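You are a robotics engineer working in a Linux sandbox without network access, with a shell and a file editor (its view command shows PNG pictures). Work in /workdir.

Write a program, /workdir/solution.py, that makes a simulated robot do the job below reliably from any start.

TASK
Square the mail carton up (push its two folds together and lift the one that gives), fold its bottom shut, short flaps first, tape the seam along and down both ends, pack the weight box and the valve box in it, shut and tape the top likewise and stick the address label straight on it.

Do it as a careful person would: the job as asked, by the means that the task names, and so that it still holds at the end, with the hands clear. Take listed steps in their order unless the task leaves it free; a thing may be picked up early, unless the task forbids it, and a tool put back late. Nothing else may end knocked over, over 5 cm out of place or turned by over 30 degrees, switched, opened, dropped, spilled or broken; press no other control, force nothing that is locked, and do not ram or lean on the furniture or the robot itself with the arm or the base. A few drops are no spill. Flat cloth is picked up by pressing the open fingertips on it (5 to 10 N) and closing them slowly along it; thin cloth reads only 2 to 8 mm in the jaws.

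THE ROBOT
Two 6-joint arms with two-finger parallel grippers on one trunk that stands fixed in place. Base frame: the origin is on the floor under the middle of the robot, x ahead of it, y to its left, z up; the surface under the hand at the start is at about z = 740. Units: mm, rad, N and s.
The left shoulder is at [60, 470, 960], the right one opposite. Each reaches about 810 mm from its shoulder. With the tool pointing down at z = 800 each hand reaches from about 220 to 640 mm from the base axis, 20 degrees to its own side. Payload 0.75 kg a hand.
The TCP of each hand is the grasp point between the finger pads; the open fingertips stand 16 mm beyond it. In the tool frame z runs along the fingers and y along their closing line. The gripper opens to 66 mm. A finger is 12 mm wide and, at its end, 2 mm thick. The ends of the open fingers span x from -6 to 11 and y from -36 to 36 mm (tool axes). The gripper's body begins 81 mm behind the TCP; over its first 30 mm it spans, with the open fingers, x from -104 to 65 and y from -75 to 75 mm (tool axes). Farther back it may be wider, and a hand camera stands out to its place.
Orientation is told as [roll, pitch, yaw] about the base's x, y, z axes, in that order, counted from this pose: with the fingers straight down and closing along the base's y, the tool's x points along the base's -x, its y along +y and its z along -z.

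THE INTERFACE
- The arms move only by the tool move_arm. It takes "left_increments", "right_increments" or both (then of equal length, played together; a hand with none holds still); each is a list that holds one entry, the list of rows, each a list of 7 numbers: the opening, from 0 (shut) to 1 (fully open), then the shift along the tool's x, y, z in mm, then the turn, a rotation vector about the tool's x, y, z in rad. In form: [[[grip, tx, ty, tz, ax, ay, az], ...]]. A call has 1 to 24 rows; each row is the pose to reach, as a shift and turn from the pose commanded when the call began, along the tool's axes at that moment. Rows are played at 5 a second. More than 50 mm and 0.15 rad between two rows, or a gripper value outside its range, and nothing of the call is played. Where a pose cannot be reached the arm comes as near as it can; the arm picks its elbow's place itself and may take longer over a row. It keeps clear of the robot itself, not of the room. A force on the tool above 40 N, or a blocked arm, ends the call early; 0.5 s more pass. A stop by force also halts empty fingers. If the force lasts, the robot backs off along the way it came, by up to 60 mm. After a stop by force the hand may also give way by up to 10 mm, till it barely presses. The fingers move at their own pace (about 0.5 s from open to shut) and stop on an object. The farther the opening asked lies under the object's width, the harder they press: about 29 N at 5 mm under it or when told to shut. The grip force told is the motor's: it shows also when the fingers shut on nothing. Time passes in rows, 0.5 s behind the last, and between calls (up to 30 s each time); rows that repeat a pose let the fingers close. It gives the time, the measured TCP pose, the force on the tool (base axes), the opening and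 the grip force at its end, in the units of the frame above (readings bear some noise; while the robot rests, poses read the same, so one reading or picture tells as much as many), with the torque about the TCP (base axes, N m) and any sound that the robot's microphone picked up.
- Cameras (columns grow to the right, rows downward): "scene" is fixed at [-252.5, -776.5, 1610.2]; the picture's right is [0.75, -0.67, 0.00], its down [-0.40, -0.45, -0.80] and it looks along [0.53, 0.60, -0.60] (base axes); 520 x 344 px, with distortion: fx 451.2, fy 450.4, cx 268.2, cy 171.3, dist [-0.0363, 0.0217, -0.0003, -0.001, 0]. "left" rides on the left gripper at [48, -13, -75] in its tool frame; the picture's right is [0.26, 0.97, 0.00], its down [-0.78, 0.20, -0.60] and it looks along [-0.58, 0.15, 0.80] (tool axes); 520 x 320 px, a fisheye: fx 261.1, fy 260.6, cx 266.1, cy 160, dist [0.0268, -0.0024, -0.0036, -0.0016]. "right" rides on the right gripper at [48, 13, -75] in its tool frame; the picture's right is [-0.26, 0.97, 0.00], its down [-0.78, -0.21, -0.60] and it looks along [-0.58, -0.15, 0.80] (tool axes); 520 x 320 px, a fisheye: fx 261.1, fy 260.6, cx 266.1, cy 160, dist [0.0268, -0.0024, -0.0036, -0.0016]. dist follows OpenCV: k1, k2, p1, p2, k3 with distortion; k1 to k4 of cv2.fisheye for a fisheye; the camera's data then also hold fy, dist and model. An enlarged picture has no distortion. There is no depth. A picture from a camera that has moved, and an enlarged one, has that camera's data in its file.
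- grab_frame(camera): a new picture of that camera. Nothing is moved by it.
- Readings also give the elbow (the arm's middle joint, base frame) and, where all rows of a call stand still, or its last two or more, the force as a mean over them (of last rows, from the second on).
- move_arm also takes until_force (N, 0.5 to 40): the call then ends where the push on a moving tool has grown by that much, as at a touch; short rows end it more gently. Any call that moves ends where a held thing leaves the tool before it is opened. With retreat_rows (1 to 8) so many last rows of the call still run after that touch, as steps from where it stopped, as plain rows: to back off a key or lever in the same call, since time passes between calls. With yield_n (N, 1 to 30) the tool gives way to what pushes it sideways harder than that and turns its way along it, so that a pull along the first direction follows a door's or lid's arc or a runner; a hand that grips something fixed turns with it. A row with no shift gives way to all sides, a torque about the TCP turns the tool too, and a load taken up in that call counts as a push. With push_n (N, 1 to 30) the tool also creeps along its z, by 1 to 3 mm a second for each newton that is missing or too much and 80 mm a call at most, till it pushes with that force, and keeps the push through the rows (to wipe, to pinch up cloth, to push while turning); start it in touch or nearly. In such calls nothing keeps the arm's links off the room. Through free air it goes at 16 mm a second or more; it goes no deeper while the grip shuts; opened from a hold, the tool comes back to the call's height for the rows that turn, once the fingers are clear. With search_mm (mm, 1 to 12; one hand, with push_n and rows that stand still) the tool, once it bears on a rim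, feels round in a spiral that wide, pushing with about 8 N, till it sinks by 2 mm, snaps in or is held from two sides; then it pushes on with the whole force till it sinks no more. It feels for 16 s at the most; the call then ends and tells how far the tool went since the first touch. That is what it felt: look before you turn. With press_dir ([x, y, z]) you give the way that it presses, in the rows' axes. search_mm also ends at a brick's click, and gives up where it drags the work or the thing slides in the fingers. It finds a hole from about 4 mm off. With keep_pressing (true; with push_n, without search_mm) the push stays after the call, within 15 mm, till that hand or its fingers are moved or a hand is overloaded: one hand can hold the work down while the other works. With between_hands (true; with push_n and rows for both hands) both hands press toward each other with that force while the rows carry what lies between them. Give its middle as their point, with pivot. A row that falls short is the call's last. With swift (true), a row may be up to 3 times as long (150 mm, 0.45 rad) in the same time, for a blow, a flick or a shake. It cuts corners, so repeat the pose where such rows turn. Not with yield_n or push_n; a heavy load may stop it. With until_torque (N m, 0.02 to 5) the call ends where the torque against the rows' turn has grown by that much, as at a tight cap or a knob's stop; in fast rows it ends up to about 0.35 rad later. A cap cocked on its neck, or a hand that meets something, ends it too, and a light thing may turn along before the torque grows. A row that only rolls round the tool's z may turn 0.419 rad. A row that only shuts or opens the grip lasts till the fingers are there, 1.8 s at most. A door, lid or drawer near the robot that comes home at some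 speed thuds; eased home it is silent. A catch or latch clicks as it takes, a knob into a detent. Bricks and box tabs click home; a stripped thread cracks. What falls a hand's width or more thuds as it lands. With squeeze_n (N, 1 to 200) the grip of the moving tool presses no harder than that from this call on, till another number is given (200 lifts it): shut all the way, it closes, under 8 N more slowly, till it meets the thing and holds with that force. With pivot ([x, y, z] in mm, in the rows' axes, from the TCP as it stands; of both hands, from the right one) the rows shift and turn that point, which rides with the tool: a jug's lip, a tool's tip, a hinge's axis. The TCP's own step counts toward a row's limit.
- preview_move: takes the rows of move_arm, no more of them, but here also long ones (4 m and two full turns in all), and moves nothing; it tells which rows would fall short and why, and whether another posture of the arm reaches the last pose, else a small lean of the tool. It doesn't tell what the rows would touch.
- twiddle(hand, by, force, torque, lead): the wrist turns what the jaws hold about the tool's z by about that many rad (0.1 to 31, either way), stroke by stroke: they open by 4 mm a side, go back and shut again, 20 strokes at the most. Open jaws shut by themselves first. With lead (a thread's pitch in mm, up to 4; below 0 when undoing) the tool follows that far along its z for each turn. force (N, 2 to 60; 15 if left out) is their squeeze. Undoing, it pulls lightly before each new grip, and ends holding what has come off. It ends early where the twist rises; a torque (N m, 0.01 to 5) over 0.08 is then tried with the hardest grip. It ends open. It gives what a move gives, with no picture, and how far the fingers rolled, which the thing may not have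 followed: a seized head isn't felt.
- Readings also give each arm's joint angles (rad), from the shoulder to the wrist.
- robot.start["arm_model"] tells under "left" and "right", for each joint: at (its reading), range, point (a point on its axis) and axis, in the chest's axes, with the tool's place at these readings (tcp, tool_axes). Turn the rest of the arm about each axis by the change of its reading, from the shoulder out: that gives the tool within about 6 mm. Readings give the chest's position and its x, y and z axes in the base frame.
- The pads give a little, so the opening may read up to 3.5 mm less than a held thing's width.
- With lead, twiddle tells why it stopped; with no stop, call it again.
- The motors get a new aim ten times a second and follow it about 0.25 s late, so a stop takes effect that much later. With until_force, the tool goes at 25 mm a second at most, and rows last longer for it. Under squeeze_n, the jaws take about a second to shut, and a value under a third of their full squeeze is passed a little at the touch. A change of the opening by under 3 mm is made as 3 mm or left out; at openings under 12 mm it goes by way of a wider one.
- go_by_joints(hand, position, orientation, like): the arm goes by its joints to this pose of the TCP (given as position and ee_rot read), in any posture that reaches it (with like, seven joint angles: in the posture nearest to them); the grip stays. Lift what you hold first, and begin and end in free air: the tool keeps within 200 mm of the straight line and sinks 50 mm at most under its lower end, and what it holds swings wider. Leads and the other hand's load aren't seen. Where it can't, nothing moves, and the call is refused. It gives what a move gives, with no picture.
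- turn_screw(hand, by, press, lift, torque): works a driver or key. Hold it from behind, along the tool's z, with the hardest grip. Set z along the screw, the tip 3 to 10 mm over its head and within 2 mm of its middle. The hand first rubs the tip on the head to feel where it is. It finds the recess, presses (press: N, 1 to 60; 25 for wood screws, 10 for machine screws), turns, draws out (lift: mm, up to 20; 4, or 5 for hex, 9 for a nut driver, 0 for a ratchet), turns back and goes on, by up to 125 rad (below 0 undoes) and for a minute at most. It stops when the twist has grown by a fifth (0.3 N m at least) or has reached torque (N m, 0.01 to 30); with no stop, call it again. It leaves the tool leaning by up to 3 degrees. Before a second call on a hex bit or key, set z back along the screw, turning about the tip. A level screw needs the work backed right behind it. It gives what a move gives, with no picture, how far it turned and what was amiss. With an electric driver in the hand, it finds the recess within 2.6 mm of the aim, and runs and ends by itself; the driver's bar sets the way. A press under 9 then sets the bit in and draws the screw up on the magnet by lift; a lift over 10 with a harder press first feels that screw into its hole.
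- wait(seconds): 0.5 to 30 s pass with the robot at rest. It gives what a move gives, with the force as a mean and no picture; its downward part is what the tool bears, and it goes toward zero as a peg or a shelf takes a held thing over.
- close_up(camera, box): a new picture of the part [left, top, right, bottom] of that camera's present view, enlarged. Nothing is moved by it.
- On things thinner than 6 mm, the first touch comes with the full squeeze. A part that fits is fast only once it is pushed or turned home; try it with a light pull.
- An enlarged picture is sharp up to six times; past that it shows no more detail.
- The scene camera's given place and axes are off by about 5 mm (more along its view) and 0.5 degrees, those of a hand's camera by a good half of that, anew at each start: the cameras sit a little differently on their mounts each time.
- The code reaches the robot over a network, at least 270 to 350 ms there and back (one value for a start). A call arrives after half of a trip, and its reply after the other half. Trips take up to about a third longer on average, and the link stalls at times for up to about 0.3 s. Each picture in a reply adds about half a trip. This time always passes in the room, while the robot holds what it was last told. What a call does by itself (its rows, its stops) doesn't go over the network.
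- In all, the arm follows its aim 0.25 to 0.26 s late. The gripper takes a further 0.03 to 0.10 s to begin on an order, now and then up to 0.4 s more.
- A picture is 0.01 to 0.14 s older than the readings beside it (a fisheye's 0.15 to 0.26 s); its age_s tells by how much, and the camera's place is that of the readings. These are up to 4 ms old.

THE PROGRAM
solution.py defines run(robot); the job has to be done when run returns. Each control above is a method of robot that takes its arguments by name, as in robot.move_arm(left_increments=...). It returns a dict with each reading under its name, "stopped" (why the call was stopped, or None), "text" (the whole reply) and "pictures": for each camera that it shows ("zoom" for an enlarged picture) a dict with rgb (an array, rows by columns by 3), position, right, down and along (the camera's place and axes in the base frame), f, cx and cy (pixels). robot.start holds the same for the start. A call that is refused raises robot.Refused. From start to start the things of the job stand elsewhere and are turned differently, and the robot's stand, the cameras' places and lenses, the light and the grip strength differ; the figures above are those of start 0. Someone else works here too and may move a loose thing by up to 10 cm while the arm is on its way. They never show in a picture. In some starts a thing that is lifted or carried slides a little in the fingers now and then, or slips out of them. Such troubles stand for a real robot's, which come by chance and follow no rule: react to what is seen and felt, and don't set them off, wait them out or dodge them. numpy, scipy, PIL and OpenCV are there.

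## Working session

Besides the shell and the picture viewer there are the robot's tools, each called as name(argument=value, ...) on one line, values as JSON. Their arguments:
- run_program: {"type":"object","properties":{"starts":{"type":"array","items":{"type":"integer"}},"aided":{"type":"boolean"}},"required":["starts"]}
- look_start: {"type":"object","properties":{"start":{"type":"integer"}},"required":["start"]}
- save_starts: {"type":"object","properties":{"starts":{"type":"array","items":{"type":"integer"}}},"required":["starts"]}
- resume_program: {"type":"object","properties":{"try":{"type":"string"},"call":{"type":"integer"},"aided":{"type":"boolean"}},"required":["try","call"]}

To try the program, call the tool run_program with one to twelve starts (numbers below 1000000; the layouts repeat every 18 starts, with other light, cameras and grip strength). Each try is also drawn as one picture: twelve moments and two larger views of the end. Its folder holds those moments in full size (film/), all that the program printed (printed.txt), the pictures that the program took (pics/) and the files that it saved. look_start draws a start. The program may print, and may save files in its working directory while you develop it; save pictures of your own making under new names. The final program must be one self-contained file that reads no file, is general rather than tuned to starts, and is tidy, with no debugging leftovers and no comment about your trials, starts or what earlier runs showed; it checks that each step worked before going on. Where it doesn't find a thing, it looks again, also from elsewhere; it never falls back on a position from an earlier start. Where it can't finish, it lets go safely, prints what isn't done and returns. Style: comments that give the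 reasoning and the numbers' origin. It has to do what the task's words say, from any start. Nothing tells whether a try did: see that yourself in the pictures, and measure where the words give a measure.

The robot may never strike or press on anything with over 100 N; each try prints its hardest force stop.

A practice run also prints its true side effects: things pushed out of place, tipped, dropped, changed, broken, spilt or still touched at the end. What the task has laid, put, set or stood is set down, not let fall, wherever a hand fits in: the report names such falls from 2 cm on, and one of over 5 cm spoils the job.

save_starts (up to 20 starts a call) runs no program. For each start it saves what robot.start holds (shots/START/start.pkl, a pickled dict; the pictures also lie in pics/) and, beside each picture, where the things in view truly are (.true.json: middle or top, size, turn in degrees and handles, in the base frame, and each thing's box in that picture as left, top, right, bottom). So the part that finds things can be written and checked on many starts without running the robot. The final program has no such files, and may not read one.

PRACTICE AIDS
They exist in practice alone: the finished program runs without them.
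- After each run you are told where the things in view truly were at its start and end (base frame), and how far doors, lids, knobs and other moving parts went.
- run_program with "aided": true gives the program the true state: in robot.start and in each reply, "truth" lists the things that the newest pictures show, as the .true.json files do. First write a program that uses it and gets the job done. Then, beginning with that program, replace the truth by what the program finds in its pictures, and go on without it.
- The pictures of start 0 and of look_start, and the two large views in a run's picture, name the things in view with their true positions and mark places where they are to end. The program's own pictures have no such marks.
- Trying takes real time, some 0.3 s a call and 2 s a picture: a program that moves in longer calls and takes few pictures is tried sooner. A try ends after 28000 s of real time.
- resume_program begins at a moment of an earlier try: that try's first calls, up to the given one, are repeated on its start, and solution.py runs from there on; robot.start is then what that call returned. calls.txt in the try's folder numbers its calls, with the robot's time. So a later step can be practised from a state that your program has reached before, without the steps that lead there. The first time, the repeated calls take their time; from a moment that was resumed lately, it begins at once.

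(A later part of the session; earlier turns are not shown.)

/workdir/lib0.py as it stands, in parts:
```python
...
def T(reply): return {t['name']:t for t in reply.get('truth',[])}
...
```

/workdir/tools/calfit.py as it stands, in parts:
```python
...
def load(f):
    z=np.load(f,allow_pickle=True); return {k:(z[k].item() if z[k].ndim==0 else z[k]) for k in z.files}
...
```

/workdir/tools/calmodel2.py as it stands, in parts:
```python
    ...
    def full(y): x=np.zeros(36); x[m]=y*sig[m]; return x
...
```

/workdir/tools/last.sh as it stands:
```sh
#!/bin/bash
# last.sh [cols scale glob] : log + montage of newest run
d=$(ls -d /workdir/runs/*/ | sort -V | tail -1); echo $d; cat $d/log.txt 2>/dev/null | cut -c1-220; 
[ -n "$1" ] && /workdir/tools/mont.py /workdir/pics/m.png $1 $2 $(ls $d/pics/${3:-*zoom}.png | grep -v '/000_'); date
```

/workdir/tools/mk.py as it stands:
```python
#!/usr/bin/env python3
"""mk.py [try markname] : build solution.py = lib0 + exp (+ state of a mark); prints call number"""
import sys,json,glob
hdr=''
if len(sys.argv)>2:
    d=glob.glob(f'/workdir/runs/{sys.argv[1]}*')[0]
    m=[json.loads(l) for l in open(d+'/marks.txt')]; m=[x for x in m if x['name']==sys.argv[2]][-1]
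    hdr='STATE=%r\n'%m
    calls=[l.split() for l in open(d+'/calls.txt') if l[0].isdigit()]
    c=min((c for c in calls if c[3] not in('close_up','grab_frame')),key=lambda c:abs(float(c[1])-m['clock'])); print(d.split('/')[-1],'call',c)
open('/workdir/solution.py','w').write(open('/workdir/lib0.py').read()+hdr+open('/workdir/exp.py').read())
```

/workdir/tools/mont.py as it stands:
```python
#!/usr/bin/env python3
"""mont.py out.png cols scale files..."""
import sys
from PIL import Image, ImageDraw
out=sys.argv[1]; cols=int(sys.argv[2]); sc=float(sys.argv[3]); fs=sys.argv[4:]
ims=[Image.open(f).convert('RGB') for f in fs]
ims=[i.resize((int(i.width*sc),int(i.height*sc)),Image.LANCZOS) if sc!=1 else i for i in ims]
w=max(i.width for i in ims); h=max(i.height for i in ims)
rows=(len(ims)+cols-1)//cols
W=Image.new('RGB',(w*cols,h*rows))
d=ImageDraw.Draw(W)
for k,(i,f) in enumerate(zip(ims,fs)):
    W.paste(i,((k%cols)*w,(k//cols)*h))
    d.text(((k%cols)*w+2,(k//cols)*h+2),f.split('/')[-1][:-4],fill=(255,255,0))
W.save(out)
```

```bash
cd /workdir && python3 - <<'E'
import json,numpy as np
for s in range(18):
    t={x['name']:x for x in json.load(open(f'shots/{s}/pics/000_scene.true.json'))['things']}
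    print(s,[ (t[k]['now']) for k in t if 'wall' in k], t.get('mail carton',{}).get('size'), t.get('mail carton back wall',{}).get('centre'), end=' | ')
print()
for h in ('left','right'):
    x=np.load(f'cal/cal_start3_{h}_off+cam+basepos.npy'); print(h,np.round(x[:18],4).tolist())
E
cat > lib1.py <<'E'
import json
import numpy as np
from scipy.spatial.transform import Rotation as Rot
R0 = np.diag([-1.0, 1.0, -1.0])
def rpy2R(e): return Rot.from_euler('xyz', e).as_matrix() @ R0
def R2rpy(R): return Rot.from_matrix(R @ R0).as_euler('xyz')
def rv(v): return Rot.from_rotvec(v).as_matrix()
def unrv(R): return Rot.from_matrix(R).as_rotvec()
def A(*v): return np.array(v, float)
def unit(v): v=np.asarray(v,float); return v/np.linalg.norm(v)
def frame(z, y):
    z=unit(z); y=np.asarray(y,float); y=unit(y-z*(y@z)); return np.column_stack([np.cross(y,z),y,z])
def Rx(a): c,s=np.cos(a),np.sin(a); return np.array([[1,0,0],[0,c,-s],[0,s,c]])
def Ry(a): c,s=np.cos(a),np.sin(a); return np.array([[c,0,s],[0,1,0],[-s,0,c]])
def Rz(a): c,s=np.cos(a),np.sin(a); return np.array([[c,-s,0],[s,c,0],[0,0,1]])
D=np.degrees; RAD=np.radians
np.set_printoptions(precision=1, suppress=True, linewidth=200)
def log(*a):
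    with open('log.txt','a') as f: print(*a,file=f)
SH={'left':A(60,470,960),'right':A(60,-470,960)}
LO=A(-3.054,-1.815,0.035,-3.054,-1.8326,-3.054); HI=A(3.054,1.2217,3.1067,3.054,2.199,3.054)
L1=np.hypot(60,300); A1=np.arctan2(60,300)
TOOL=np.array([[0,0,1.],[0,1,0],[-1,0,0]])
def q6(h,q):
    q=np.delete(np.asarray(q,float),2)
    return q*(A(-1,1,1,-1,1,-1) if h=='left' else 1)
def fk(h,q):
    Ra=Rz(q[0])@Ry(q[1]); e=SH[h]+Ra@A(60,0,300); Rb=Ra@Ry(q[2]-np.pi/2); w=e+Rb@A(300,0,0)
    Rc=Rb@Rx(q[3])@Ry(q[4])@Rx(q[5]); return w+Rc@A(200,0,0),Rc@TOOL,e,w
def ik(h,p,R,near=None):
    w=np.asarray(p)-R[:,2]*200-SH[h]; r=np.hypot(w[0],w[1]); d=np.hypot(r,w[2])
    if d>L1+300-0.01 or d<40: return None
    q1=np.arctan2(w[1],w[0]); a=np.arctan2(r,w[2])
    q2=a-np.arccos((L1**2+d*d-300**2)/(2*L1*d))-A1
    q3=np.pi-np.arccos((L1**2+300**2-d*d)/(2*L1*300))+A1
    M=(Rz(q1)@Ry(q2+q3-np.pi/2)).T@R@TOOL.T
    sols=[]
    for sg in (1,-1):
        q5=sg*np.arccos(np.clip(M[0,0],-1,1)); q4=np.arctan2(sg*M[1,0],-sg*M[2,0]); q6_=np.arctan2(sg*M[0,1],sg*M[0,2])
        sols.append(A(q1,q2,q3,q4,q5,q6_))
    if near is None: return sols
    return min(sols,key=lambda q:np.abs(q-near)[3:].sum())
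def margin(q): return -9 if q is None else float(np.minimum(q-LO,HI-q).min())
def proj(c,P):
    d=np.atleast_2d(np.asarray(P,float))-c['position']; x=d@c['right']; y=d@c['down']; z=d@c['along']
    if c.get('model')=='fisheye':
        r=np.hypot(x,y)+1e-9; t=np.arctan2(r,z); k=c['dist']; td=t*(1+k[0]*t**2+k[1]*t**4+k[2]*t**6+k[3]*t**8); a,b=x/r*td,y/r*td
    else:
        a,b=x/z,y/z
        if c.get('model')=='radial':
            k=c['dist']; r2=a*a+b*b; m=1+k[0]*r2+k[1]*r2**2+k[4]*r2**3
            a,b=a*m+2*k[2]*a*b+k[3]*(r2+2*a*a), b*m+k[2]*(r2+2*b*b)+2*k[3]*a*b
    return np.column_stack([c['cx']+c['f']*a,c['cy']+c.get('fy',c['f'])*b])
def rays(c,uv):
    uv=np.atleast_2d(np.asarray(uv,float)); a=(uv[:,0]-c['cx'])/c['f']; b=(uv[:,1]-c['cy'])/c.get('fy',c['f'])
    if c.get('model')=='fisheye':
        td=np.hypot(a,b)+1e-12; t=td.copy(); k=c['dist']
        for _ in range(8): t=td/(1+k[0]*t**2+k[1]*t**4+k[2]*t**6+k[3]*t**8)
        d=np.column_stack([np.sin(t)*a/td,np.sin(t)*b/td,np.cos(t)])
    else:
        x,y=a.copy(),b.copy()
        if c.get('model')=='radial':
            k=c['dist']
            for _ in range(6):
                r2=x*x+y*y; m=1+k[0]*r2+k[1]*r2**2+k[4]*r2**3
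                x,y=(a-2*k[2]*x*y-k[3]*(r2+2*x*x))/m,(b-k[2]*(r2+2*y*y)-2*k[3]*x*y)/m
        d=np.column_stack([x,y,np.ones_like(x)])
    d=d@np.array([c['right'],c['down'],c['along']]); return d/np.linalg.norm(d,axis=1,keepdims=True)
def onplane(c,uv,z):
    d=rays(c,uv); p=np.asarray(c['position']); return p+d*((z-p[2])/d[:,2])[:,None]
HANDS=('left','right')
FRIC=A(.002,.012,.007,.002,.003,.003)
class Arm:
    def __init__(s,h):
        s.h=h; s.off=np.zeros(6); s.base=np.zeros(3); s.crot=np.zeros(3); s.cpos=np.zeros(3)
        s.play=np.zeros(6); s.bias=np.zeros(6); s.fric=FRIC.copy(); s.grip=1.0
    def fk(s,q): p,R=fk(s.h,q+s.off)[:2]; return p+s.base,R
    def ik(s,p,R,near=None):
        q=ik(s.h,np.asarray(p)-s.base,R,(s.q if near is None else near)+s.off); return None if q is None else q-s.off
    def read(s,r):
        s.rp=np.array(r[s.h+'_position']),rpy2R(r[s.h+'_ee_rot']); qj=q6(s.h,r[s.h+'_joint angles'])
        q=ik(s.h,*s.rp,qj); s.qm=q if q is not None and np.abs(q-qj).max()<.02 else qj
        s.p,s.R=s.fk(s.qm); s.F=np.array(r[s.h+'_wrist_force']); s.gap=r[s.h+'_finger_gap']
    def sync(s): s.q=s.qm.copy(); s.sent=s.rp; s.play[:]=0
    @property
    def aim(s): return s.fk(s.q)
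class Bot:
    def __init__(s,robot,cal=None):
        s.r=robot; s.arm={h:Arm(h) for h in HANDS}; s.L,s.Rt=s.arm['left'],s.arm['right']; s.truth={}; s.sc=None
        for h,a in s.arm.items():
            if cal: x=np.array(cal[h]); a.off,a.base,a.crot,a.cpos=x[:6],x[9:12],x[12:15],x[15:18]
        s.take(robot.start)
        for a in s.arm.values(): a.sync()
        if 'STATE' in globals():
            for h,a in s.arm.items():
                for k,v in STATE[h].items(): setattr(a,k,(np.array(v[0]),np.array(v[1])) if k=='sent' else np.array(v) if k!='grip' else v)
            s.truth={**STATE['truth'],**s.truth}; s.mem=STATE.get('mem',{})
        else: s.mem={}
    def take(s,r):
        if 'left_position' in r:
            s.last=r
            for a in s.arm.values(): a.read(r)
        if 'truth' in r: s.new={t['name']:t for t in r['truth']}; s.truth.update(s.new)
        t=[l for l in r.get('text','').split('\n') if 'sound' in l.lower() or 'hear' in l.lower()]
        if t: log('SOUND',t)
        return r
    def mark(s,name):
        d={h:{'q':a.q.tolist(),'sent':[a.sent[0].tolist(),a.sent[1].tolist()],'play':a.play.tolist(),'bias':a.bias.tolist(),'fric':a.fric.tolist(),'grip':a.grip} for h,a in s.arm.items()}
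        with open('marks.txt','a') as f: f.write(json.dumps({'name':name,'clock':s.last['clock'],'truth':s.truth,'mem':s.mem,**d})+'\n')
    def send(s,J,**kw):
        """J: hand -> list of (q,grip), equal length"""
        N=len(next(iter(J.values()))); rows={h:[] for h in J}; prev={h:(s.arm[h].q,s.arm[h].play,s.arm[h].sent) for h in J}
        for k in range(N):
            nxt={}; n=1
            for h in J:
                a=s.arm[h]; q,g=J[h][k]; q0,pl,(p0,Ra)=prev[h]; pl=np.clip(pl+(q-q0)/.002,-1,1)
                p,R=fk(h,q+a.fric*pl-a.bias)[:2]; nxt[h]=(q,pl,(p,R))
                n=max(n,int(np.linalg.norm(p-p0)/49)+1,int(np.linalg.norm(unrv(Ra.T@R))/.147)+1)
            for h in J:
                p0,Ra=prev[h][2]; q,pl,(p,R)=nxt[h]
                for i in range(1,n+1): rows[h].append((p0+(p-p0)*i/n,Ra@rv(unrv(Ra.T@R)*i/n),J[h][k][1],q,pl))
            prev=nxt
        N=len(next(iter(rows.values())))
        for i in range(0,N,24):
            args={}
            for h in J:
                p0,Ra=s.arm[h].sent
                args[h+'_increments']=[[[float(g),*map(float,Ra.T@(p-p0)),*map(float,unrv(Ra.T@R))] for p,R,g,_,_ in rows[h][i:i+24]]]
            r=s.take(s.r.move_arm(**args,**kw))
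            for h in J:
                a=s.arm[h]; p,R,a.grip,a.q,a.play=rows[h][i:i+24][-1]; a.sent=(p,R); a.play=a.play.copy()
            if r['stopped']:
                log('STOPPED',r['clock'],r['stopped'][:160])
                for h in J: s.arm[h].sync()
                return False
        return True
    def path(s,left=None,right=None,step=30,astep=0.12,hold=0,**kw):
        W={h:w for h,w in (('left',left),('right',right)) if w is not None}
        cur={h:(*s.arm[h].aim,s.arm[h].grip) for h in W}; J={h:[] for h in W}; q={h:s.arm[h].q for h in W}
        for k in range(len(next(iter(W.values())))):
            n=1; nxt={}
            for h in W:
                nxt[h]=tuple(c if w is None else w for c,w in zip(cur[h],W[h][k]))
                n=max(n,int(np.ceil(np.linalg.norm(nxt[h][0]-cur[h][0])/step)),int(np.ceil(np.linalg.norm(unrv(cur[h][1].T@nxt[h][1]))/astep)))
            for h in W:
                p0,Ra,g0=cur[h]; p,R,g=nxt[h]; w=unrv(Ra.T@R)
                for i in range(1,n+1):
                    pp,RR=p0+(p-p0)*i/n,Ra@rv(w*i/n); q2=s.arm[h].ik(pp,RR,q[h])
                    if margin(q2)<0.02 or np.abs(q2-q[h]).max()>1.0:
                        log('UNREACHABLE',h,pp,D(R2rpy(RR)),None if q2 is None else D(q2),D(q[h])); raise RuntimeError('unreachable')
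                    q[h]=q2; J[h].append((q2,g))
            cur=nxt
        for h in W: J[h]+=[J[h][-1]]*hold
        return s.send(J,**kw)
    def go(s,h,p=None,R=None,g=None,**kw): return s.path(**{h:[(p,R,g)]},**kw)
    def jgo(s,left=None,right=None,branch=0,**kw):
        W={h:w for h,w in (('left',left),('right',right)) if w is not None}; Q={}
        for h,(p,R,g) in W.items():
            a=s.arm[h]; Q[h]=ik(h,p-a.base,R)[branch]-a.off
            if margin(Q[h])<0.02: log('UNREACHABLE j',h,D(Q[h])); raise RuntimeError('unreachable')
        n=int(max(np.abs((Q[h]-s.arm[h].q)/A(.07,.07,.07,.12,.12,.14)).max() for h in W))+1
        return s.send({h:[(s.arm[h].q+(Q[h]-s.arm[h].q)*k/n,s.arm[h].grip if W[h][2] is None else W[h][2]) for k in range(1,n+1)] for h in W},**kw)
    def settle(s,*hs,tol=1.0,n=5):
        hs=hs or HANDS
        for it in range(n):
            J={}
            for h in hs:
                a=s.arm[h]; p,R=a.aim
                if np.linalg.norm(a.p-p)<tol and np.linalg.norm(unrv(a.R.T@R))<tol*.012: continue
                e=a.q-a.qm; m=np.abs(e)>.0012*tol
                same=np.sign(e)*a.play>.5
                a.bias[m]-=np.where(same,1,.5)[m]*e[m]; a.play[m]=np.sign(e[m]); J[h]=[(a.q,a.grip)]
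            if not J: break
            s.send(J)
        return it
    def show(s,tag='',hs=HANDS):
        log(tag,*[f"{h[0]} p{s.arm[h].p} e{s.arm[h].p-s.arm[h].aim[0]} F{s.arm[h].F} g{s.arm[h].gap}" for h in hs])
    def look(s,cam='scene'):
        c=s.take(s.r.grab_frame(camera=cam))['pictures'][cam]
        if cam=='scene': s.sc=c; return c
        return s.fix(cam,c)
    def fix(s,h,c):
        a=s.arm[h]; p0,Ra=a.rp; Dm=a.R@rv(a.crot)@Ra.T; d=dict(c); d['position']=a.p+a.R@(Ra.T@(np.array(c['position'])-p0)+a.cpos)
        for k in ('right','down','along'): d[k]=Dm@np.array(c[k])
        return d
    def zoom(s,P,w=120,cam='scene'):
        if cam=='scene': c=s.sc or s.r.start.get('pictures',{}).get('scene') or s.look(); s.sc=c; H=344
        else: c=s.look(cam); H=320
        u,v=proj(c,P)[0]; h=w*H/520; u=min(max(u,w/2),520-w/2); v=min(max(v,h/2),H-h/2)
        return s.take(s.r.close_up(camera=cam,box=[int(u-w/2),int(v-h/2),int(u+w/2),int(v+h/2)]))
    def ct(s):
        n=s.new; o=[]
        if 'mail carton' in n: t=n['mail carton']; o.append(f"C{[int(x) for x in t['centre']]} y{t['yaw']:.0f} t{t['tilt']}")
        for k in sorted(n):
            if 'now' in n[k]: o.append(''.join(w[0] for w in k.split()[2:]).replace('f','F')[:2]+f":{n[k]['now']:.0f}")
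        return ' '.join(o)
def gunR(trav,lean):
    t=A(np.cos(trav),np.sin(trav),0); up=A(0,0,1)
    x=-(up*np.cos(lean)+t*np.sin(lean)); z=np.cross(up,t); y=np.cross(z,x); return np.column_stack([x,y,z])
E
python3 - <<'E'
import numpy as np
c={h:np.round(np.load(f'/workdir/cal/cal_start3_{h}_off+cam+basepos.npy')[:18],4).tolist() for h in ('left','right')}
open('/workdir/lib1.py','a').write('CAL3=%r\n'%c)
E
sed -i 's/lib0.py/lib1.py/' tools/mk.py
cat > exp.py <<'E'
def tipR(side,lean):
    # side=+1 left hand (outward = +Y), housing toward the carton
    return Rx(-side*lean)@rpy2R([0,0,-side*np.pi/2])
def run(robot):
    b=Bot(robot,CAL3); c=b.truth['mail carton']; Rc=Rz(RAD(c['yaw']+90)); C=A(*c['centre'][:2],740)
    def tip(side,Y,Z,lean,g=0.6):
        R=Rc@tipR(side,lean); return (C+Rc@A(0,Y,Z)-R@A(-6,0,16),R,g)
    def at(h): a=b.arm[h]; return Rc.T@(a.p+a.R@A(-6,0,16)-C)
    b.path(left=[tip(1,126,150,.2)],right=[tip(-1,-300,150,.2)]); b.show('up')
    b.path(left=[tip(1,126,15,.2)],right=[tip(-1,-300,15,.2)],step=20); b.show('low')
    log('settle',b.settle()); b.show('settled')
    for z in (10,7,4,2,0,-2,-4,-6):
        b.path(left=[tip(1,126,z,.2)],right=[tip(-1,-300,z,.2)]); log(z,at('left'),b.L.F,at('right'),b.Rt.F)
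    for z in (0,3,6,10,6,3):
        b.path(left=[tip(1,126,z,.2)],right=[tip(-1,-300,z,.2)]); log(z,at('left'),b.L.F,at('right'),b.Rt.F)
        n=b.settle(); log('  ',n,at('left'),b.L.F,at('right'),b.Rt.F)
    b.zoom(C+A(0,-290,0),60); b.zoom(C+A(0,120,0),60)
    b.zoom(C+A(0,-290,0),200,'right'); b.zoom(C+A(0,120,0),200,'left')
    b.mark('ready')
E
python3 tools/mk.py
```

```text
0 [178.0, 2.0, 2.0] [240.0, 101.0, 4.0] [374.0, -216.0, 752.0] | 1 [2.0, 178.0] [240.0, 101.0, 4.0] [390.0, -285.0, 752.0] | 2 [2.0, 178.0, 2.0] [240.0, 101.0, 4.0] [390.0, -285.0, 752.0] | 3 [2.0, 178.0] [240.0, 101.0, 4.0] [390.0, -285.0, 752.0] | 4 [2.0, 178.0, 2.0] None [490.0, -235.0, 752.0] | 5 [2.0, 178.0] [240.0, 101.0, 4.0] [424.0, -258.0, 752.0] | 6 [2.0, 178.0, 2.0] [240.0, 101.0, 4.0] [390.0, -385.0, 752.0] | 7 [2.0, 178.0, 2.0] [240.0, 101.0, 4.0] [405.0, -280.0, 752.0] | 8 [178.0, 2.0, 2.0] [240.0, 101.0, 4.0] [514.0, -352.0, 752.0] | 9 [178.0, 2.0] [240.0, 101.0, 4.0] [370.0, -410.0, 752.0] | 10 [178.0, 2.0, 2.0] None [369.0, -348.0, 752.0] | 11 [2.0, 178.0, 2.0] [240.0, 101.0, 4.0] [430.0, -321.0, 752.0] | 12 [2.0, 178.0] None [458.0, -286.0, 752.0] | 13 [178.0, 2.0] [240.0, 101.0, 4.0] [360.0, -143.0, 752.0] | 14 [178.0, 2.0, 2.0] [240.0, 101.0, 4.0] [481.0, -245.0, 752.0] | 15 [2.0, 178.0, 2.0] [240.0, 101.0, 4.0] [440.0, -185.0, 752.0] | 16 [2.0, 178.0] [240.0, 101.0, 4.0] [535.0, -292.0, 752.0] | 17 [2.0, 178.0] [240.0, 101.0, 4.0] [483.0, -281.0, 752.0] | 
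left [-0.0201, 0.0024, -0.001, 0.0762, 0.003, 0.0426, 0.0, 0.0, 0.0, -1.2142, -3.8651, -1.3333, 0.0008, 0.0007, 0.0005, -3.9856, -0.7288, 0.5124]
right [-0.0057, -0.0, -0.0024, 0.0216, 0.0284, 0.0017, 0.0, 0.0, 0.0, 5.6124, -1.0861, 1.0973, -0.0025, -0.0036, -0.0005, -4.1459, 1.1326, 1.7627]
```

run_program(starts=[3], aided=true)

```text
start 3: the program ran to its end; ended at 62 s after 55 calls; force stops 2, the hardest at 40 N; side effects: none; picture: runs/017_start3/film.png
truly, at the start (base frame, mm): mail carton middle [390.0, -115.0, 742.0], turned -90.0 degrees; weight box middle [420.0, 183.0, 758.0], turned -107.0 degrees; mail carton inside top [345.0, -115.0, 828.0], turned -90.0 degrees; valve box middle [277.0, 147.0, 760.0], turned 64.0 degrees; address label middle [515.0, 130.0, 815.0], turned -90.0 degrees; mail carton left bottom flap middle [300.0, -80.0, 749.0], turned to 0.0 degrees (shut 90.0, open 0.0); label feeder middle [541.0, 130.0, 777.0], turned -90.0 degrees; mail carton front bottom flap middle [296.0, -115.0, 742.0], turned to 0.0 degrees (shut 90.0, open 0.0); mail carton left wall middle [390.0, -80.0, 749.0], turned to 2.0 degrees (shut 90.0, open 0.0); mail carton back bottom flap middle [296.0, -285.0, 752.0], turned to 0.0 degrees (shut 90.0, open 0.0); mail carton left top flap middle [480.0, -80.0, 749.0], turned to 0.0 degrees (shut 90.0, open 0.0); mail carton back wall middle [390.0, -285.0, 752.0], turned to 178.0 degrees (shut 90.0, open 0.0); mail carton front top flap middle [484.0, -115.0, 742.0], turned to 0.0 degrees (shut 90.0, open 0.0); mail carton back top flap middle [484.0, -285.0, 752.0], turned to 0.0 degrees (shut 90.0, open 0.0)
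truly, at the end (base frame, mm): mail carton middle [390.0, -115.0, 742.0], turned -90.0 degrees; weight box middle [420.0, 183.0, 758.0], turned -107.0 degrees; mail carton inside top [345.0, -115.0, 828.0], turned -90.0 degrees; valve box middle [277.0, 147.0, 760.0], turned 64.0 degrees; address label middle [515.0, 130.0, 815.0], turned -90.0 degrees; mail carton left wall middle [390.0, -80.0, 749.0], turned to 2.0 degrees (shut 90.0, open 0.0); mail carton right wall middle [390.0, -320.0, 745.0], turned to 2.0 degrees (shut 90.0, open 0.0); red tape gun middle [364.0, -556.0, 769.0], turned 10.0 degrees; mail carton left bottom flap middle [300.0, -80.0, 749.0], turned to 0.0 degrees (shut 90.0, open 0.0); mail carton left top flap middle [480.0, -80.0, 749.0], turned to 0.0 degrees (shut 90.0, open 0.0); mail carton back wall middle [390.0, -285.0, 752.0], turned to 178.0 degrees (shut 90.0, open 0.0); mail carton front bottom flap middle [296.0, -115.0, 742.0], turned to 0.0 degrees (shut 90.0, open 0.0); mail carton front top flap middle [484.0, -115.0, 742.0], turned to 0.0 degrees (shut 90.0, open 0.0); mail carton back top flap middle [484.0, -285.0, 752.0], turned to 0.0 degrees (shut 90.0, open 0.0); mail carton back bottom flap middle [296.0, -285.0, 752.0], turned to 0.0 degrees (shut 90.0, open 0.0); label feeder middle [541.0, 130.0, 777.0], turned -90.0 degrees
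truly, parts that move: mail carton left bottom flap turns from 90 (shut) to 0 (open) degrees: 0 at the start, 0 to 0 on the way, 0 at the end; mail carton front bottom flap turns from 90 (shut) to 0 (open) degrees: 0 at the start, 0 to 0 on the way, 0 at the end; mail carton left wall turns from 90 (shut) to 0 (open) degrees: 2 at the start, 2 to 2 on the way, 2 at the end; mail carton back bottom flap turns from 90 (shut) to 0 (open) degrees: 0 at the start, 0 to 0 on the way, 0 at the end; mail carton left top flap turns from 90 (shut) to 0 (open) degrees: 0 at the start, 0 to 0 on the way, 0 at the end; mail carton back wall turns from 90 (shut) to 0 (open) degrees: 178 at the start, 178 to 178 on the way, 178 at the end; mail carton front top flap turns from 90 (shut) to 0 (open) degrees: 0 at the start, 0 to 0 on the way, 0 at the end; mail carton back top flap turns from 90 (shut) to 0 (open) degrees: 0 at the start, 0 to 0 on the way, 0 at the end
```

```bash
cd /workdir && tools/last.sh 2 0.9
```

```text
/workdir/runs/017_start3/
up l p[389.7  21.1 904.1] e[-0.3  1.1 -0.4] F[-9.5  9.7 -0.7] g39.9 r p[ 388.1 -420.2  903.4] e[-1.9  3.9 -1. ] F[-6.8 -0.9 -0.7] g39.9
low l p[392.1  19.9 770. ] e[ 2.1 -0.2  0.5] F[ 1.9 -2.3  2.4] g39.9 r p[ 388.8 -420.2  768.5] e[-1.2  3.8 -1. ] F[ 2.7 -1.8  3.2] g39.9
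settle 4
settled l p[389.3  20.3 769.7] e[-0.7  0.2  0.2] F[ 0.3 -2.2 -4.5] g39.9 r p[ 390.6 -424.2  769.8] e[ 0.6 -0.1  0.3] F[-1.7  0.5 -5.6] g39.9
10 [  1.8 123.8  15.9] [-1.   1.5  1.6] [   2.  -300.1   13.6] [-6.8 -0.8  3.8]
7 [  2.7 122.6  16.3] [-2.1  2.9  1.6] [   2.4 -300.2   11.1] [-3.1 -1.1  2.5]
4 [  3.6 121.7  16.7] [-0.4  0.   2.2] [   1.8 -300.4    7.6] [-6.2 -1.   2.4]
2 [  3.3 121.9  15.1] [-4.5  4.3  3.5] [   2.1 -300.7    5.6] [-5.5 -1.7  2.9]
0 [  3.6 121.6  14.2] [-3.3  4.3  2.6] [   2.  -300.6    4.6] [-7.2 -1.8  7.5]
-2 [  3.4 121.8  11.8] [-5.5  4.9  3.6] [   2.4 -300.6    4.5] [-7.4 -1.2 11.7]
-4 [  3.7 121.6   9.7] [-3.9  5.3  2.9] [   2.6 -300.6    4.4] [-10.6  -2.2  18.8]
-6 [  3.6 121.3   7.7] [-3.2  3.7  3.5] [   3.1 -300.8    4.5] [-12.4  -4.3  28.2]
0 [  1.5 123.6   7.1] [-1.8  2.  -2.7] [   2.5 -300.5    5.1] [ 1.8 -0.7  2.7]
STOPPED 25.1 stopped in row 1 (right hand): the force on the tool passed its limit at 40 N (the readings are from after the stop); the commanded pose is now the measured one
   4 [  1.6 125.    2.3] [-2.5  3.7  4.6] [   2.9 -300.5    4.9] [-1.8 -0.1 10.6]
3 [ -0.7 125.3   2.5] [ 5.  -5.2 -1.7] [   2.3 -300.8    3.9] [-0.1 -1.6 36.2]
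STOPPED 32.0 stopped in row 1 (right hand): the force on the tool passed its limit at 40 N (the readings are from after the stop); the commanded pose is now the measured one
   4 [  0.3 126.9   3.1] [ 3.1 -3.3 -0.3] [   2.6 -300.2    4.7] [1.7 0.  7.7]
6 [ -1.6 128.8   2.2] [ 8.  -9.5 -3.5] [   1.4 -300.4    4.5] [15.9 -3.2 16.6]
   4 [  0.2 125.8   5.6] [-0.6  0.4 -4.2] [  -2.1 -300.2    4.8] [-0.3 -3.5  7.4]
10 [  1.2 125.    9.8] [ 4.6 -3.3 -4.5] [  -2.7 -300.     5.2] [ 6.4 -2.7  2.6]
   4 [  0.2 125.7  10.2] [ 4.7 -5.1  0.2] [   0.3 -299.8   10.6] [-4.6  0.8  1.3]
6 [  1.  125.2  10.3] [ 4.  -3.8  1.7] [  -0.1 -299.7    8.2] [-6.8  0.5  2.3]
   4 [  0.5 127.1   4.4] [-2.8  2.8 -3.2] [   0.1 -300.6    6.1] [-5.5  0.4  3.5]
3 [  1.6 124.4   5.6] [-1.6  2.6  2.6] [   0.8 -300.3    4.8] [-8.4 -0.7  9.8]
   4 [ -0.4 126.7   3.2] [ 1.9 -1.9  1.8] [   1.5 -300.6    4.2] [ 0.1 -7.3 31.9]
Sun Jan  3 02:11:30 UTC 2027
```

View /workdir/pics/m.png

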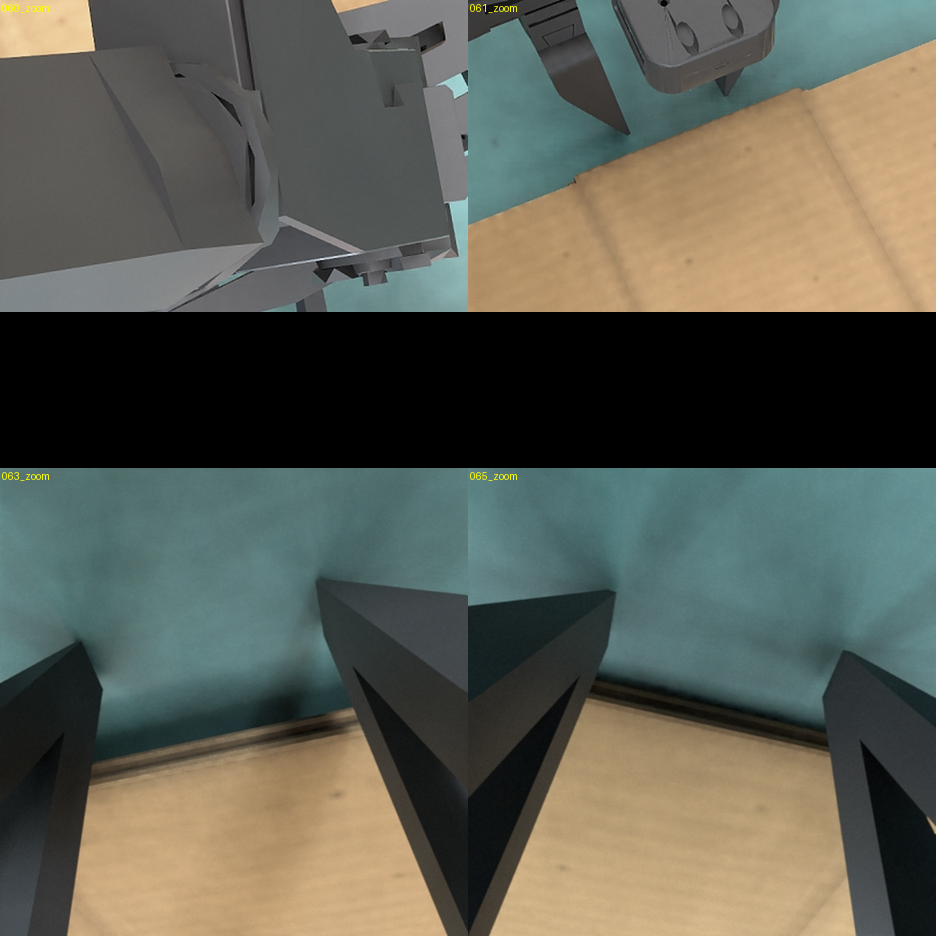

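```bash
cd /workdir && cat > exp.py <<'E'
def run(robot):
    b=Bot(robot); out=[]
    for a in b.arm.values(): a.fric[:]=0
    for P in (A(390,120,860),A(330,330,900),A(560,150,900)):
        b.path(left=[(P,rpy2R([0,0,-.7]),1)],right=[(P*A(1,-1,1),rpy2R([0,0,.7]),1)])
        q0={h:b.arm[h].q.copy() for h in HANDS}
        seq=list(np.arange(0,.0401,.01))+list(np.arange(.032,-.0401,-.008))+list(np.arange(-.032,.0401,.008))
        for d in seq:
            b.send({h:[(q0[h]+d*A(1,1,-1,1,1,1),1)] for h in HANDS})
            out.append([[*(b.arm[h].q-q0[h]),*(b.arm[h].qm-q0[h]),*b.arm[h].F] for h in HANDS])
    np.save('hyst.npy',out)
E
python3 tools/mk.py
```

```text
(no output)
```

run_program(starts=[3,8])

```text
start 3: the program crashed; ended at 60 s after 52 calls; force stops 0; side effects: none; picture: runs/018_start3/film.png
truly, at the start (base frame, mm): mail carton middle [390.0, -115.0, 742.0], turned -90.0 degrees; weight box middle [420.0, 183.0, 758.0], turned -107.0 degrees; mail carton inside top [345.0, -115.0, 828.0], turned -90.0 degrees; valve box middle [277.0, 147.0, 760.0], turned 64.0 degrees; address label middle [515.0, 130.0, 815.0], turned -90.0 degrees; mail carton left bottom flap middle [300.0, -80.0, 749.0], turned to 0.0 degrees (shut 90.0, open 0.0); label feeder middle [541.0, 130.0, 777.0], turned -90.0 degrees; mail carton front bottom flap middle [296.0, -115.0, 742.0], turned to 0.0 degrees (shut 90.0, open 0.0); mail carton left wall middle [390.0, -80.0, 749.0], turned to 2.0 degrees (shut 90.0, open 0.0); mail carton back bottom flap middle [296.0, -285.0, 752.0], turned to 0.0 degrees (shut 90.0, open 0.0); mail carton left top flap middle [480.0, -80.0, 749.0], turned to 0.0 degrees (shut 90.0, open 0.0);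 mail carton back wall middle [390.0, -285.0, 752.0], turned to 178.0 degrees (shut 90.0, open 0.0); mail carton front top flap middle [484.0, -115.0, 742.0], turned to 0.0 degrees (shut 90.0, open 0.0); mail carton back top flap middle [484.0, -285.0, 752.0], turned to 0.0 degrees (shut 90.0, open 0.0)
truly, at the end (base frame, mm): mail carton middle [390.0, -115.0, 742.0], turned -90.0 degrees; weight box middle [420.0, 183.0, 758.0], turned -107.0 degrees; mail carton inside top [345.0, -115.0, 828.0], turned -90.0 degrees; valve box middle [277.0, 147.0, 760.0], turned 64.0 degrees; address label middle [515.0, 130.0, 815.0], turned -90.0 degrees; mail carton back bottom flap middle [296.0, -285.0, 752.0], turned to 0.0 degrees (shut 90.0, open 0.0); mail carton back wall middle [390.0, -285.0, 752.0], turned to 178.0 degrees (shut 90.0, open 0.0); mail carton back top flap middle [484.0, -285.0, 752.0], turned to 0.0 degrees (shut 90.0, open 0.0); mail carton front bottom flap middle [296.0, -115.0, 742.0], turned to 0.0 degrees (shut 90.0, open 0.0); red tape gun middle [364.0, -556.0, 769.0], turned 10.0 degrees; mail carton left bottom flap middle [300.0, -80.0, 749.0], turned to 0.0 degrees (shut 90.0, open 0.0); mail carton left wall middle [390.0, -80.0, 749.0], turned to 2.0 degrees (shut 90.0, open 0.0); mail carton front top flap middle [484.0, -115.0, 742.0], turned to 0.0 degrees (shut 90.0, open 0.0); label feeder middle [541.0, 130.0, 777.0], turned -90.0 degrees; mail carton left top flap middle [480.0, -80.0, 749.0], turned to 0.0 degrees (shut 90.0, open 0.0)
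truly, parts that move: mail carton left bottom flap turns from 90 (shut) to 0 (open) degrees: 0 at the start, 0 to 0 on the way, 0 at the end; mail carton front bottom flap turns from 90 (shut) to 0 (open) degrees: 0 at the start, 0 to 0 on the way, 0 at the end; mail carton left wall turns from 90 (shut) to 0 (open) degrees: 2 at the start, 2 to 2 on the way, 2 at the end; mail carton back bottom flap turns from 90 (shut) to 0 (open) degrees: 0 at the start, 0 to 0 on the way, 0 at the end; mail carton left top flap turns from 90 (shut) to 0 (open) degrees: 0 at the start, 0 to 0 on the way, 0 at the end; mail carton back wall turns from 90 (shut) to 0 (open) degrees: 178 at the start, 178 to 178 on the way, 178 at the end; mail carton front top flap turns from 90 (shut) to 0 (open) degrees: 0 at the start, 0 to 0 on the way, 0 at the end; mail carton back top flap turns from 90 (shut) to 0 (open) degrees: 0 at the start, 0 to 0 on the way, 0 at the end
Traceback (most recent call last):
  File "solution.py", line 205, in run
    b.path(left=[(P,rpy2R([0,0,-.7]),1)],right=[(P*A(1,-1,1),rpy2R([0,0,.7]),1)])
    ~~~~~~^^^^^^^^^^^^^^^^^^^^^^^^^^^^^^^^^^^^^^^^^^^^^^^^^^^^^^^^^^^^^^^^^^^^^^^
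  File "solution.py", line 150, in path
    log('UNREACHABLE',h,pp,D(R2rpy(RR)),None if q2 is None else D(q2),D(q[h])); raise RuntimeError('unreachable')
                                                                                ^^^^^^^^^^^^^^^^^^^^^^^^^^^^^^^^^
RuntimeError: unreachable

start 8: the program crashed; ended at 61 s after 52 calls; force stops 0; side effects: none; picture: runs/018_start8/film.png
truly, at the start (base frame, mm): mail carton middle [442.0, -198.0, 742.0], turned -65.0 degrees; weight box middle [445.0, 63.0, 758.0], turned -62.0 degrees; mail carton inside top [402.0, -217.0, 828.0], turned -65.0 degrees; valve box middle [324.0, 25.0, 760.0], turned -70.0 degrees; address label middle [585.0, 51.0, 815.0], turned -75.0 degrees; mail carton back bottom flap middle [429.0, -392.0, 752.0], turned to 0.0 degrees (shut 90.0, open 0.0); mail carton back wall middle [514.0, -352.0, 752.0], turned to 178.0 degrees (shut 90.0, open 0.0); mail carton right bottom flap middle [447.0, -422.0, 745.0], turned to -0.0 degrees (shut 90.0, open 0.0); mail carton right wall middle [529.0, -384.0, 745.0], turned to 2.0 degrees (shut 90.0, open 0.0); mail carton front bottom flap middle [357.0, -238.0, 742.0], turned to 0.0 degrees (shut 90.0, open 0.0); mail carton back top flap middle [599.0, -313.0, 752.0], turned to 0.0 degrees (shut 90.0, open 0.0); mail carton left bottom flap middle [346.0, -204.0, 749.0], turned to 0.0 degrees (shut 90.0, open 0.0); mail carton right top flap middle [610.0, -346.0, 745.0], turned to -0.0 degrees (shut 90.0, open 0.0); mail carton left wall middle [427.0, -166.0, 749.0], turned to 2.0 degrees (shut 90.0, open 0.0); mail carton left top flap middle [509.0, -128.0, 749.0], turned to 0.0 degrees (shut 90.0,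 open 0.0); label feeder middle [610.0, 58.0, 777.0], turned -75.0 degrees
truly, at the end (base frame, mm): mail carton middle [442.0, -198.0, 742.0], turned -65.0 degrees; weight box middle [445.0, 63.0, 758.0], turned -62.0 degrees; mail carton inside top [402.0, -217.0, 828.0], turned -65.0 degrees; valve box middle [324.0, 25.0, 760.0], turned -70.0 degrees; address label middle [585.0, 51.0, 815.0], turned -75.0 degrees; mail carton front bottom flap middle [357.0, -238.0, 742.0], turned to 0.0 degrees (shut 90.0, open 0.0); mail carton left bottom flap middle [346.0, -204.0, 749.0], turned to 0.0 degrees (shut 90.0, open 0.0); mail carton back bottom flap middle [429.0, -392.0, 752.0], turned to 0.0 degrees (shut 90.0, open 0.0); mail carton right bottom flap middle [447.0, -422.0, 745.0], turned to -0.0 degrees (shut 90.0, open 0.0); mail carton left wall middle [427.0, -166.0, 749.0], turned to 2.0 degrees (shut 90.0, open 0.0); mail carton back wall middle [514.0, -352.0, 752.0], turned to 178.0 degrees (shut 90.0, open 0.0); mail carton right wall middle [529.0, -384.0, 745.0], turned to 2.0 degrees (shut 90.0, open 0.0); mail carton front top flap middle [527.0, -159.0, 742.0], turned to 0.0 degrees (shut 90.0, open 0.0); mail carton left top flap middle [509.0, -128.0, 749.0], turned to 0.0 degrees (shut 90.0, open 0.0); mail carton back top flap middle [599.0, -313.0, 752.0], turned to 0.0 degrees (shut 90.0, open 0.0); mail carton right top flap middle [610.0, -346.0, 745.0], turned to -0.0 degrees (shut 90.0, open 0.0)
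truly, parts that move: mail carton back bottom flap turns from 90 (shut) to 0 (open) degrees: 0 at the start, 0 to 0 on the way, 0 at the end; mail carton back wall turns from 90 (shut) to 0 (open) degrees: 178 at the start, 178 to 178 on the way, 178 at the end; mail carton right bottom flap turns from 90 (shut) to 0 (open) degrees: -0 at the start, -0 to -0 on the way, -0 at the end; mail carton right wall turns from 90 (shut) to 0 (open) degrees: 2 at the start, 2 to 2 on the way, 2 at the end; mail carton front bottom flap turns from 90 (shut) to 0 (open) degrees: 0 at the start, 0 to 0 on the way, 0 at the end; mail carton back top flap turns from 90 (shut) to 0 (open) degrees: 0 at the start, 0 to 0 on the way, 0 at the end; mail carton left bottom flap turns from 90 (shut) to 0 (open) degrees: 0 at the start, 0 to 0 on the way, 0 at the end; mail carton right top flap turns from 90 (shut) to 0 (open) degrees: -0 at the start, -0 to -0 on the way, -0 at the end
Traceback (most recent call last):
  File "solution.py", line 205, in run
    b.path(left=[(P,rpy2R([0,0,-.7]),1)],right=[(P*A(1,-1,1),rpy2R([0,0,.7]),1)])
    ~~~~~~^^^^^^^^^^^^^^^^^^^^^^^^^^^^^^^^^^^^^^^^^^^^^^^^^^^^^^^^^^^^^^^^^^^^^^^
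  File "solution.py", line 150, in path
    log('UNREACHABLE',h,pp,D(R2rpy(RR)),None if q2 is None else D(q2),D(q[h])); raise RuntimeError('unreachable')
                                                                                ^^^^^^^^^^^^^^^^^^^^^^^^^^^^^^^^^
RuntimeError: unreachable
```

```bash
cd /workdir && cat > tools/plot.py <<'E'
import numpy as np,cv2
def panel(series,xr,yr,w=200,h=160,title=''):
    im=np.full((h,w,3),255,np.uint8); cols=[(255,0,0),(0,150,0),(0,0,255),(0,0,0),(200,0,200),(0,180,180)]
    f=lambda x,y:np.column_stack([(np.asarray(x)-xr[0])/(xr[1]-xr[0])*(w-1),(yr[1]-np.asarray(y))/(yr[1]-yr[0])*(h-1)]).round().astype(np.int32)
    cv2.polylines(im,[f(xr,[0,0]),f([0,0],yr)],False,(200,200,200)); cv2.rectangle(im,(0,0),(w-1,h-1),(100,100,100))
    for k,(x,y) in enumerate(series):
        p=f(x,y); cv2.polylines(im,[p],False,cols[k%6],1,cv2.LINE_AA)
        for u in p: cv2.circle(im,tuple(map(int,u)),1,cols[k%6],-1)
    cv2.putText(im,title,(3,12),0,.4,(0,0,0)); return im
E
python3 - <<'E'
import sys,glob; sys.path.insert(0,'/workdir/tools')
from plot import *
rows=[]
for d in sorted(glob.glob('/workdir/runs/018_*')):
    H=np.load(d+'/hyst.npy').reshape(3,-1,2,15)
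    for i in (0,1):
        rows.append(np.hstack([panel([(H[k,:,i,j],H[k,:,i,6+j]-H[k,:,i,j]) for k in range(3)],(-.045,.045),(-.05,.05),title=f'{d[-6:]} {"LR"[i]} q{j+1}') for j in range(6)]))
cv2.imwrite('/workdir/pics/m.png',np.vstack(rows))
E
```

```text
Traceback (most recent call last):
  File "<stdin>", line 5, in <module>
FileNotFoundError: [Errno 2] No such file or directory: '/workdir/runs/018_start3/hyst.npy'
```

View /workdir/pics/m.png

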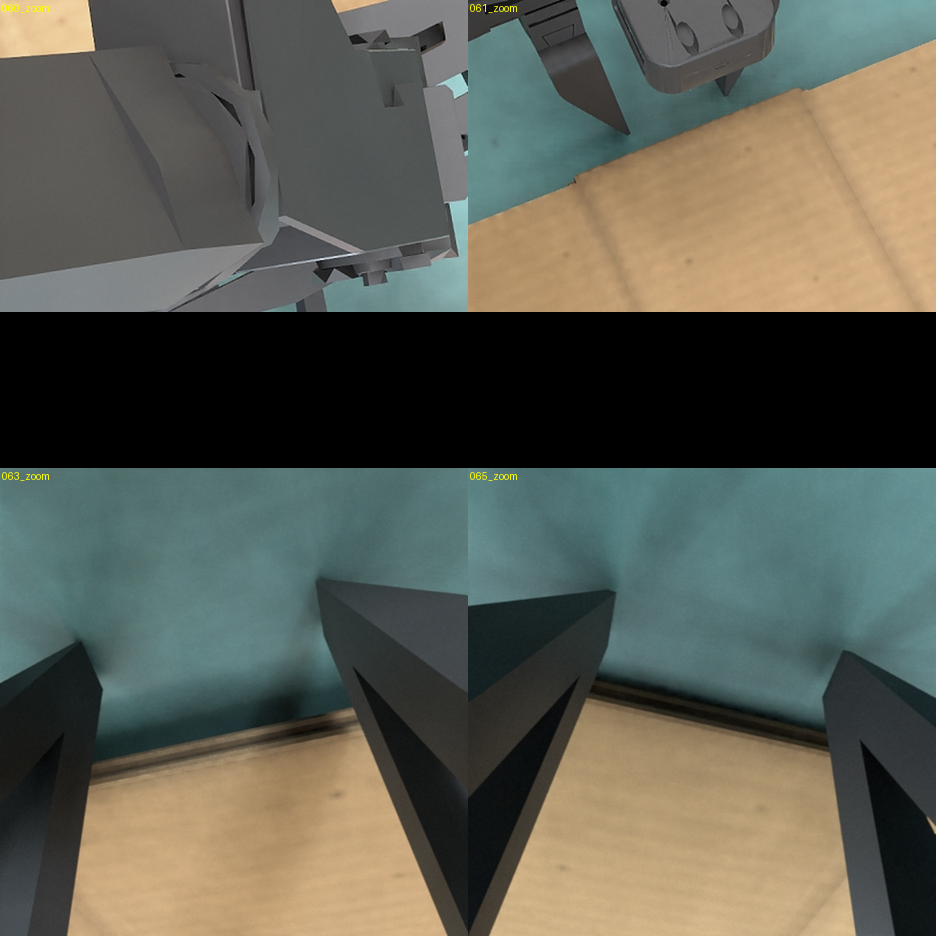

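```bash
cd /workdir && cat > tools/dry.py <<'E'
#!/usr/bin/env python3
"""dry.py [start] : run solution.py against an ideal kinematic robot (no physics) to catch errors"""
import sys,os,pickle,json,runpy,shutil,numpy as np
s=int(sys.argv[1]) if len(sys.argv)>1 else 3
shutil.rmtree('/tmp/dry',ignore_errors=True); os.makedirs('/tmp/dry'); os.chdir('/tmp/dry')
G=runpy.run_path('/workdir/solution.py'); sys.path.insert(0,'/workdir'); import lib1 as L
st=pickle.load(open(f'/workdir/shots/{s}/start.pkl','rb'))
tr={}
for c in ('left','right','scene'): tr.update({t['name']:t for t in json.load(open(f'/workdir/shots/{s}/pics/000_{c}.true.json'))['things']})
if s==3: tr['red tape gun']={'name':'red tape gun','centre':[364,-556,769],'yaw':10,'tilt':0}
class Rob:
    class Refused(Exception): pass
    def __init__(s):
        s.P={h:(np.array(st[h+'_position']),L.rpy2R(st[h+'_ee_rot'])) for h in L.HANDS}; s.q={h:L.q6(h,st[h+'_joint angles']) for h in L.HANDS}; s.t=0; s.n=0; s.tr=list(tr.values())
        if 'STATE' in G:
            S=G['STATE']; s.tr=list(S['truth'].values())
            for h in L.HANDS: s.P[h]=tuple(map(np.array,S[h]['sent'])); s.q[h]=L.ik(h,*s.P[h],np.array(S[h]['q']))
        s.start=s.rep(); s.start['pictures']=st['pictures']
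    def rep(s):
        r={'clock':round(s.t,1),'stopped':None,'text':'','truth':s.tr,'pictures':{**st['pictures'],'zoom':st['pictures']['scene']}}; s.n+=1
        for h in L.HANDS:
            r[h+'_position']=s.P[h][0].tolist(); r[h+'_ee_rot']=L.R2rpy(s.P[h][1]).tolist(); r[h+'_wrist_force']=r[h+'_wrist_torque']=[0,0,0]; r[h+'_finger_gap']=20; r[h+'_grasp_force']=0
            r[h+'_joint angles']=np.insert(s.q[h]*(L.A(-1,1,1,-1,1,-1) if h=='left' else 1),2,0).tolist()
        return r
    def move_arm(s,**k):
        for h in L.HANDS:
            if h+'_increments' in k:
                rows=k[h+'_increments'][0]; p,R=s.P[h]; assert 0<len(rows)<=24
                for w in rows:
                    s.P[h]=(p+R@np.array(w[1:4]),R@L.rv(w[4:])); q=L.ik(h,*s.P[h],s.q[h])
                    if L.margin(q)<0: print('DRY: sent pose out of range',h,s.t)
                    else: s.q[h]=q
        s.t+=len(rows)*.2+.9; return s.rep()
    def grab_frame(s,**k): return s.rep()
    def close_up(s,**k): return s.rep()
    def wait(s,**k): return s.rep()
r=Rob()
try: G['run'](r); print('dry ok: %d calls %.0f s'%(r.n,r.t))
except Exception:
    import traceback; print(''.join(traceback.format_exc().splitlines(True)[-7:])[-900:]); os.system('tail -3 log.txt | cut -c1-250')
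if os.path.exists('log.txt'): os.system('grep -a UNREACH log.txt | head -3| cut -c1-250')
E
chmod +x tools/*.py; sed -i 's/A(560,150,900)/A(480,150,900)/' exp.py; tools/mk.py; tools/dry.py
```

```text
dry ok: 79 calls 90 s
```

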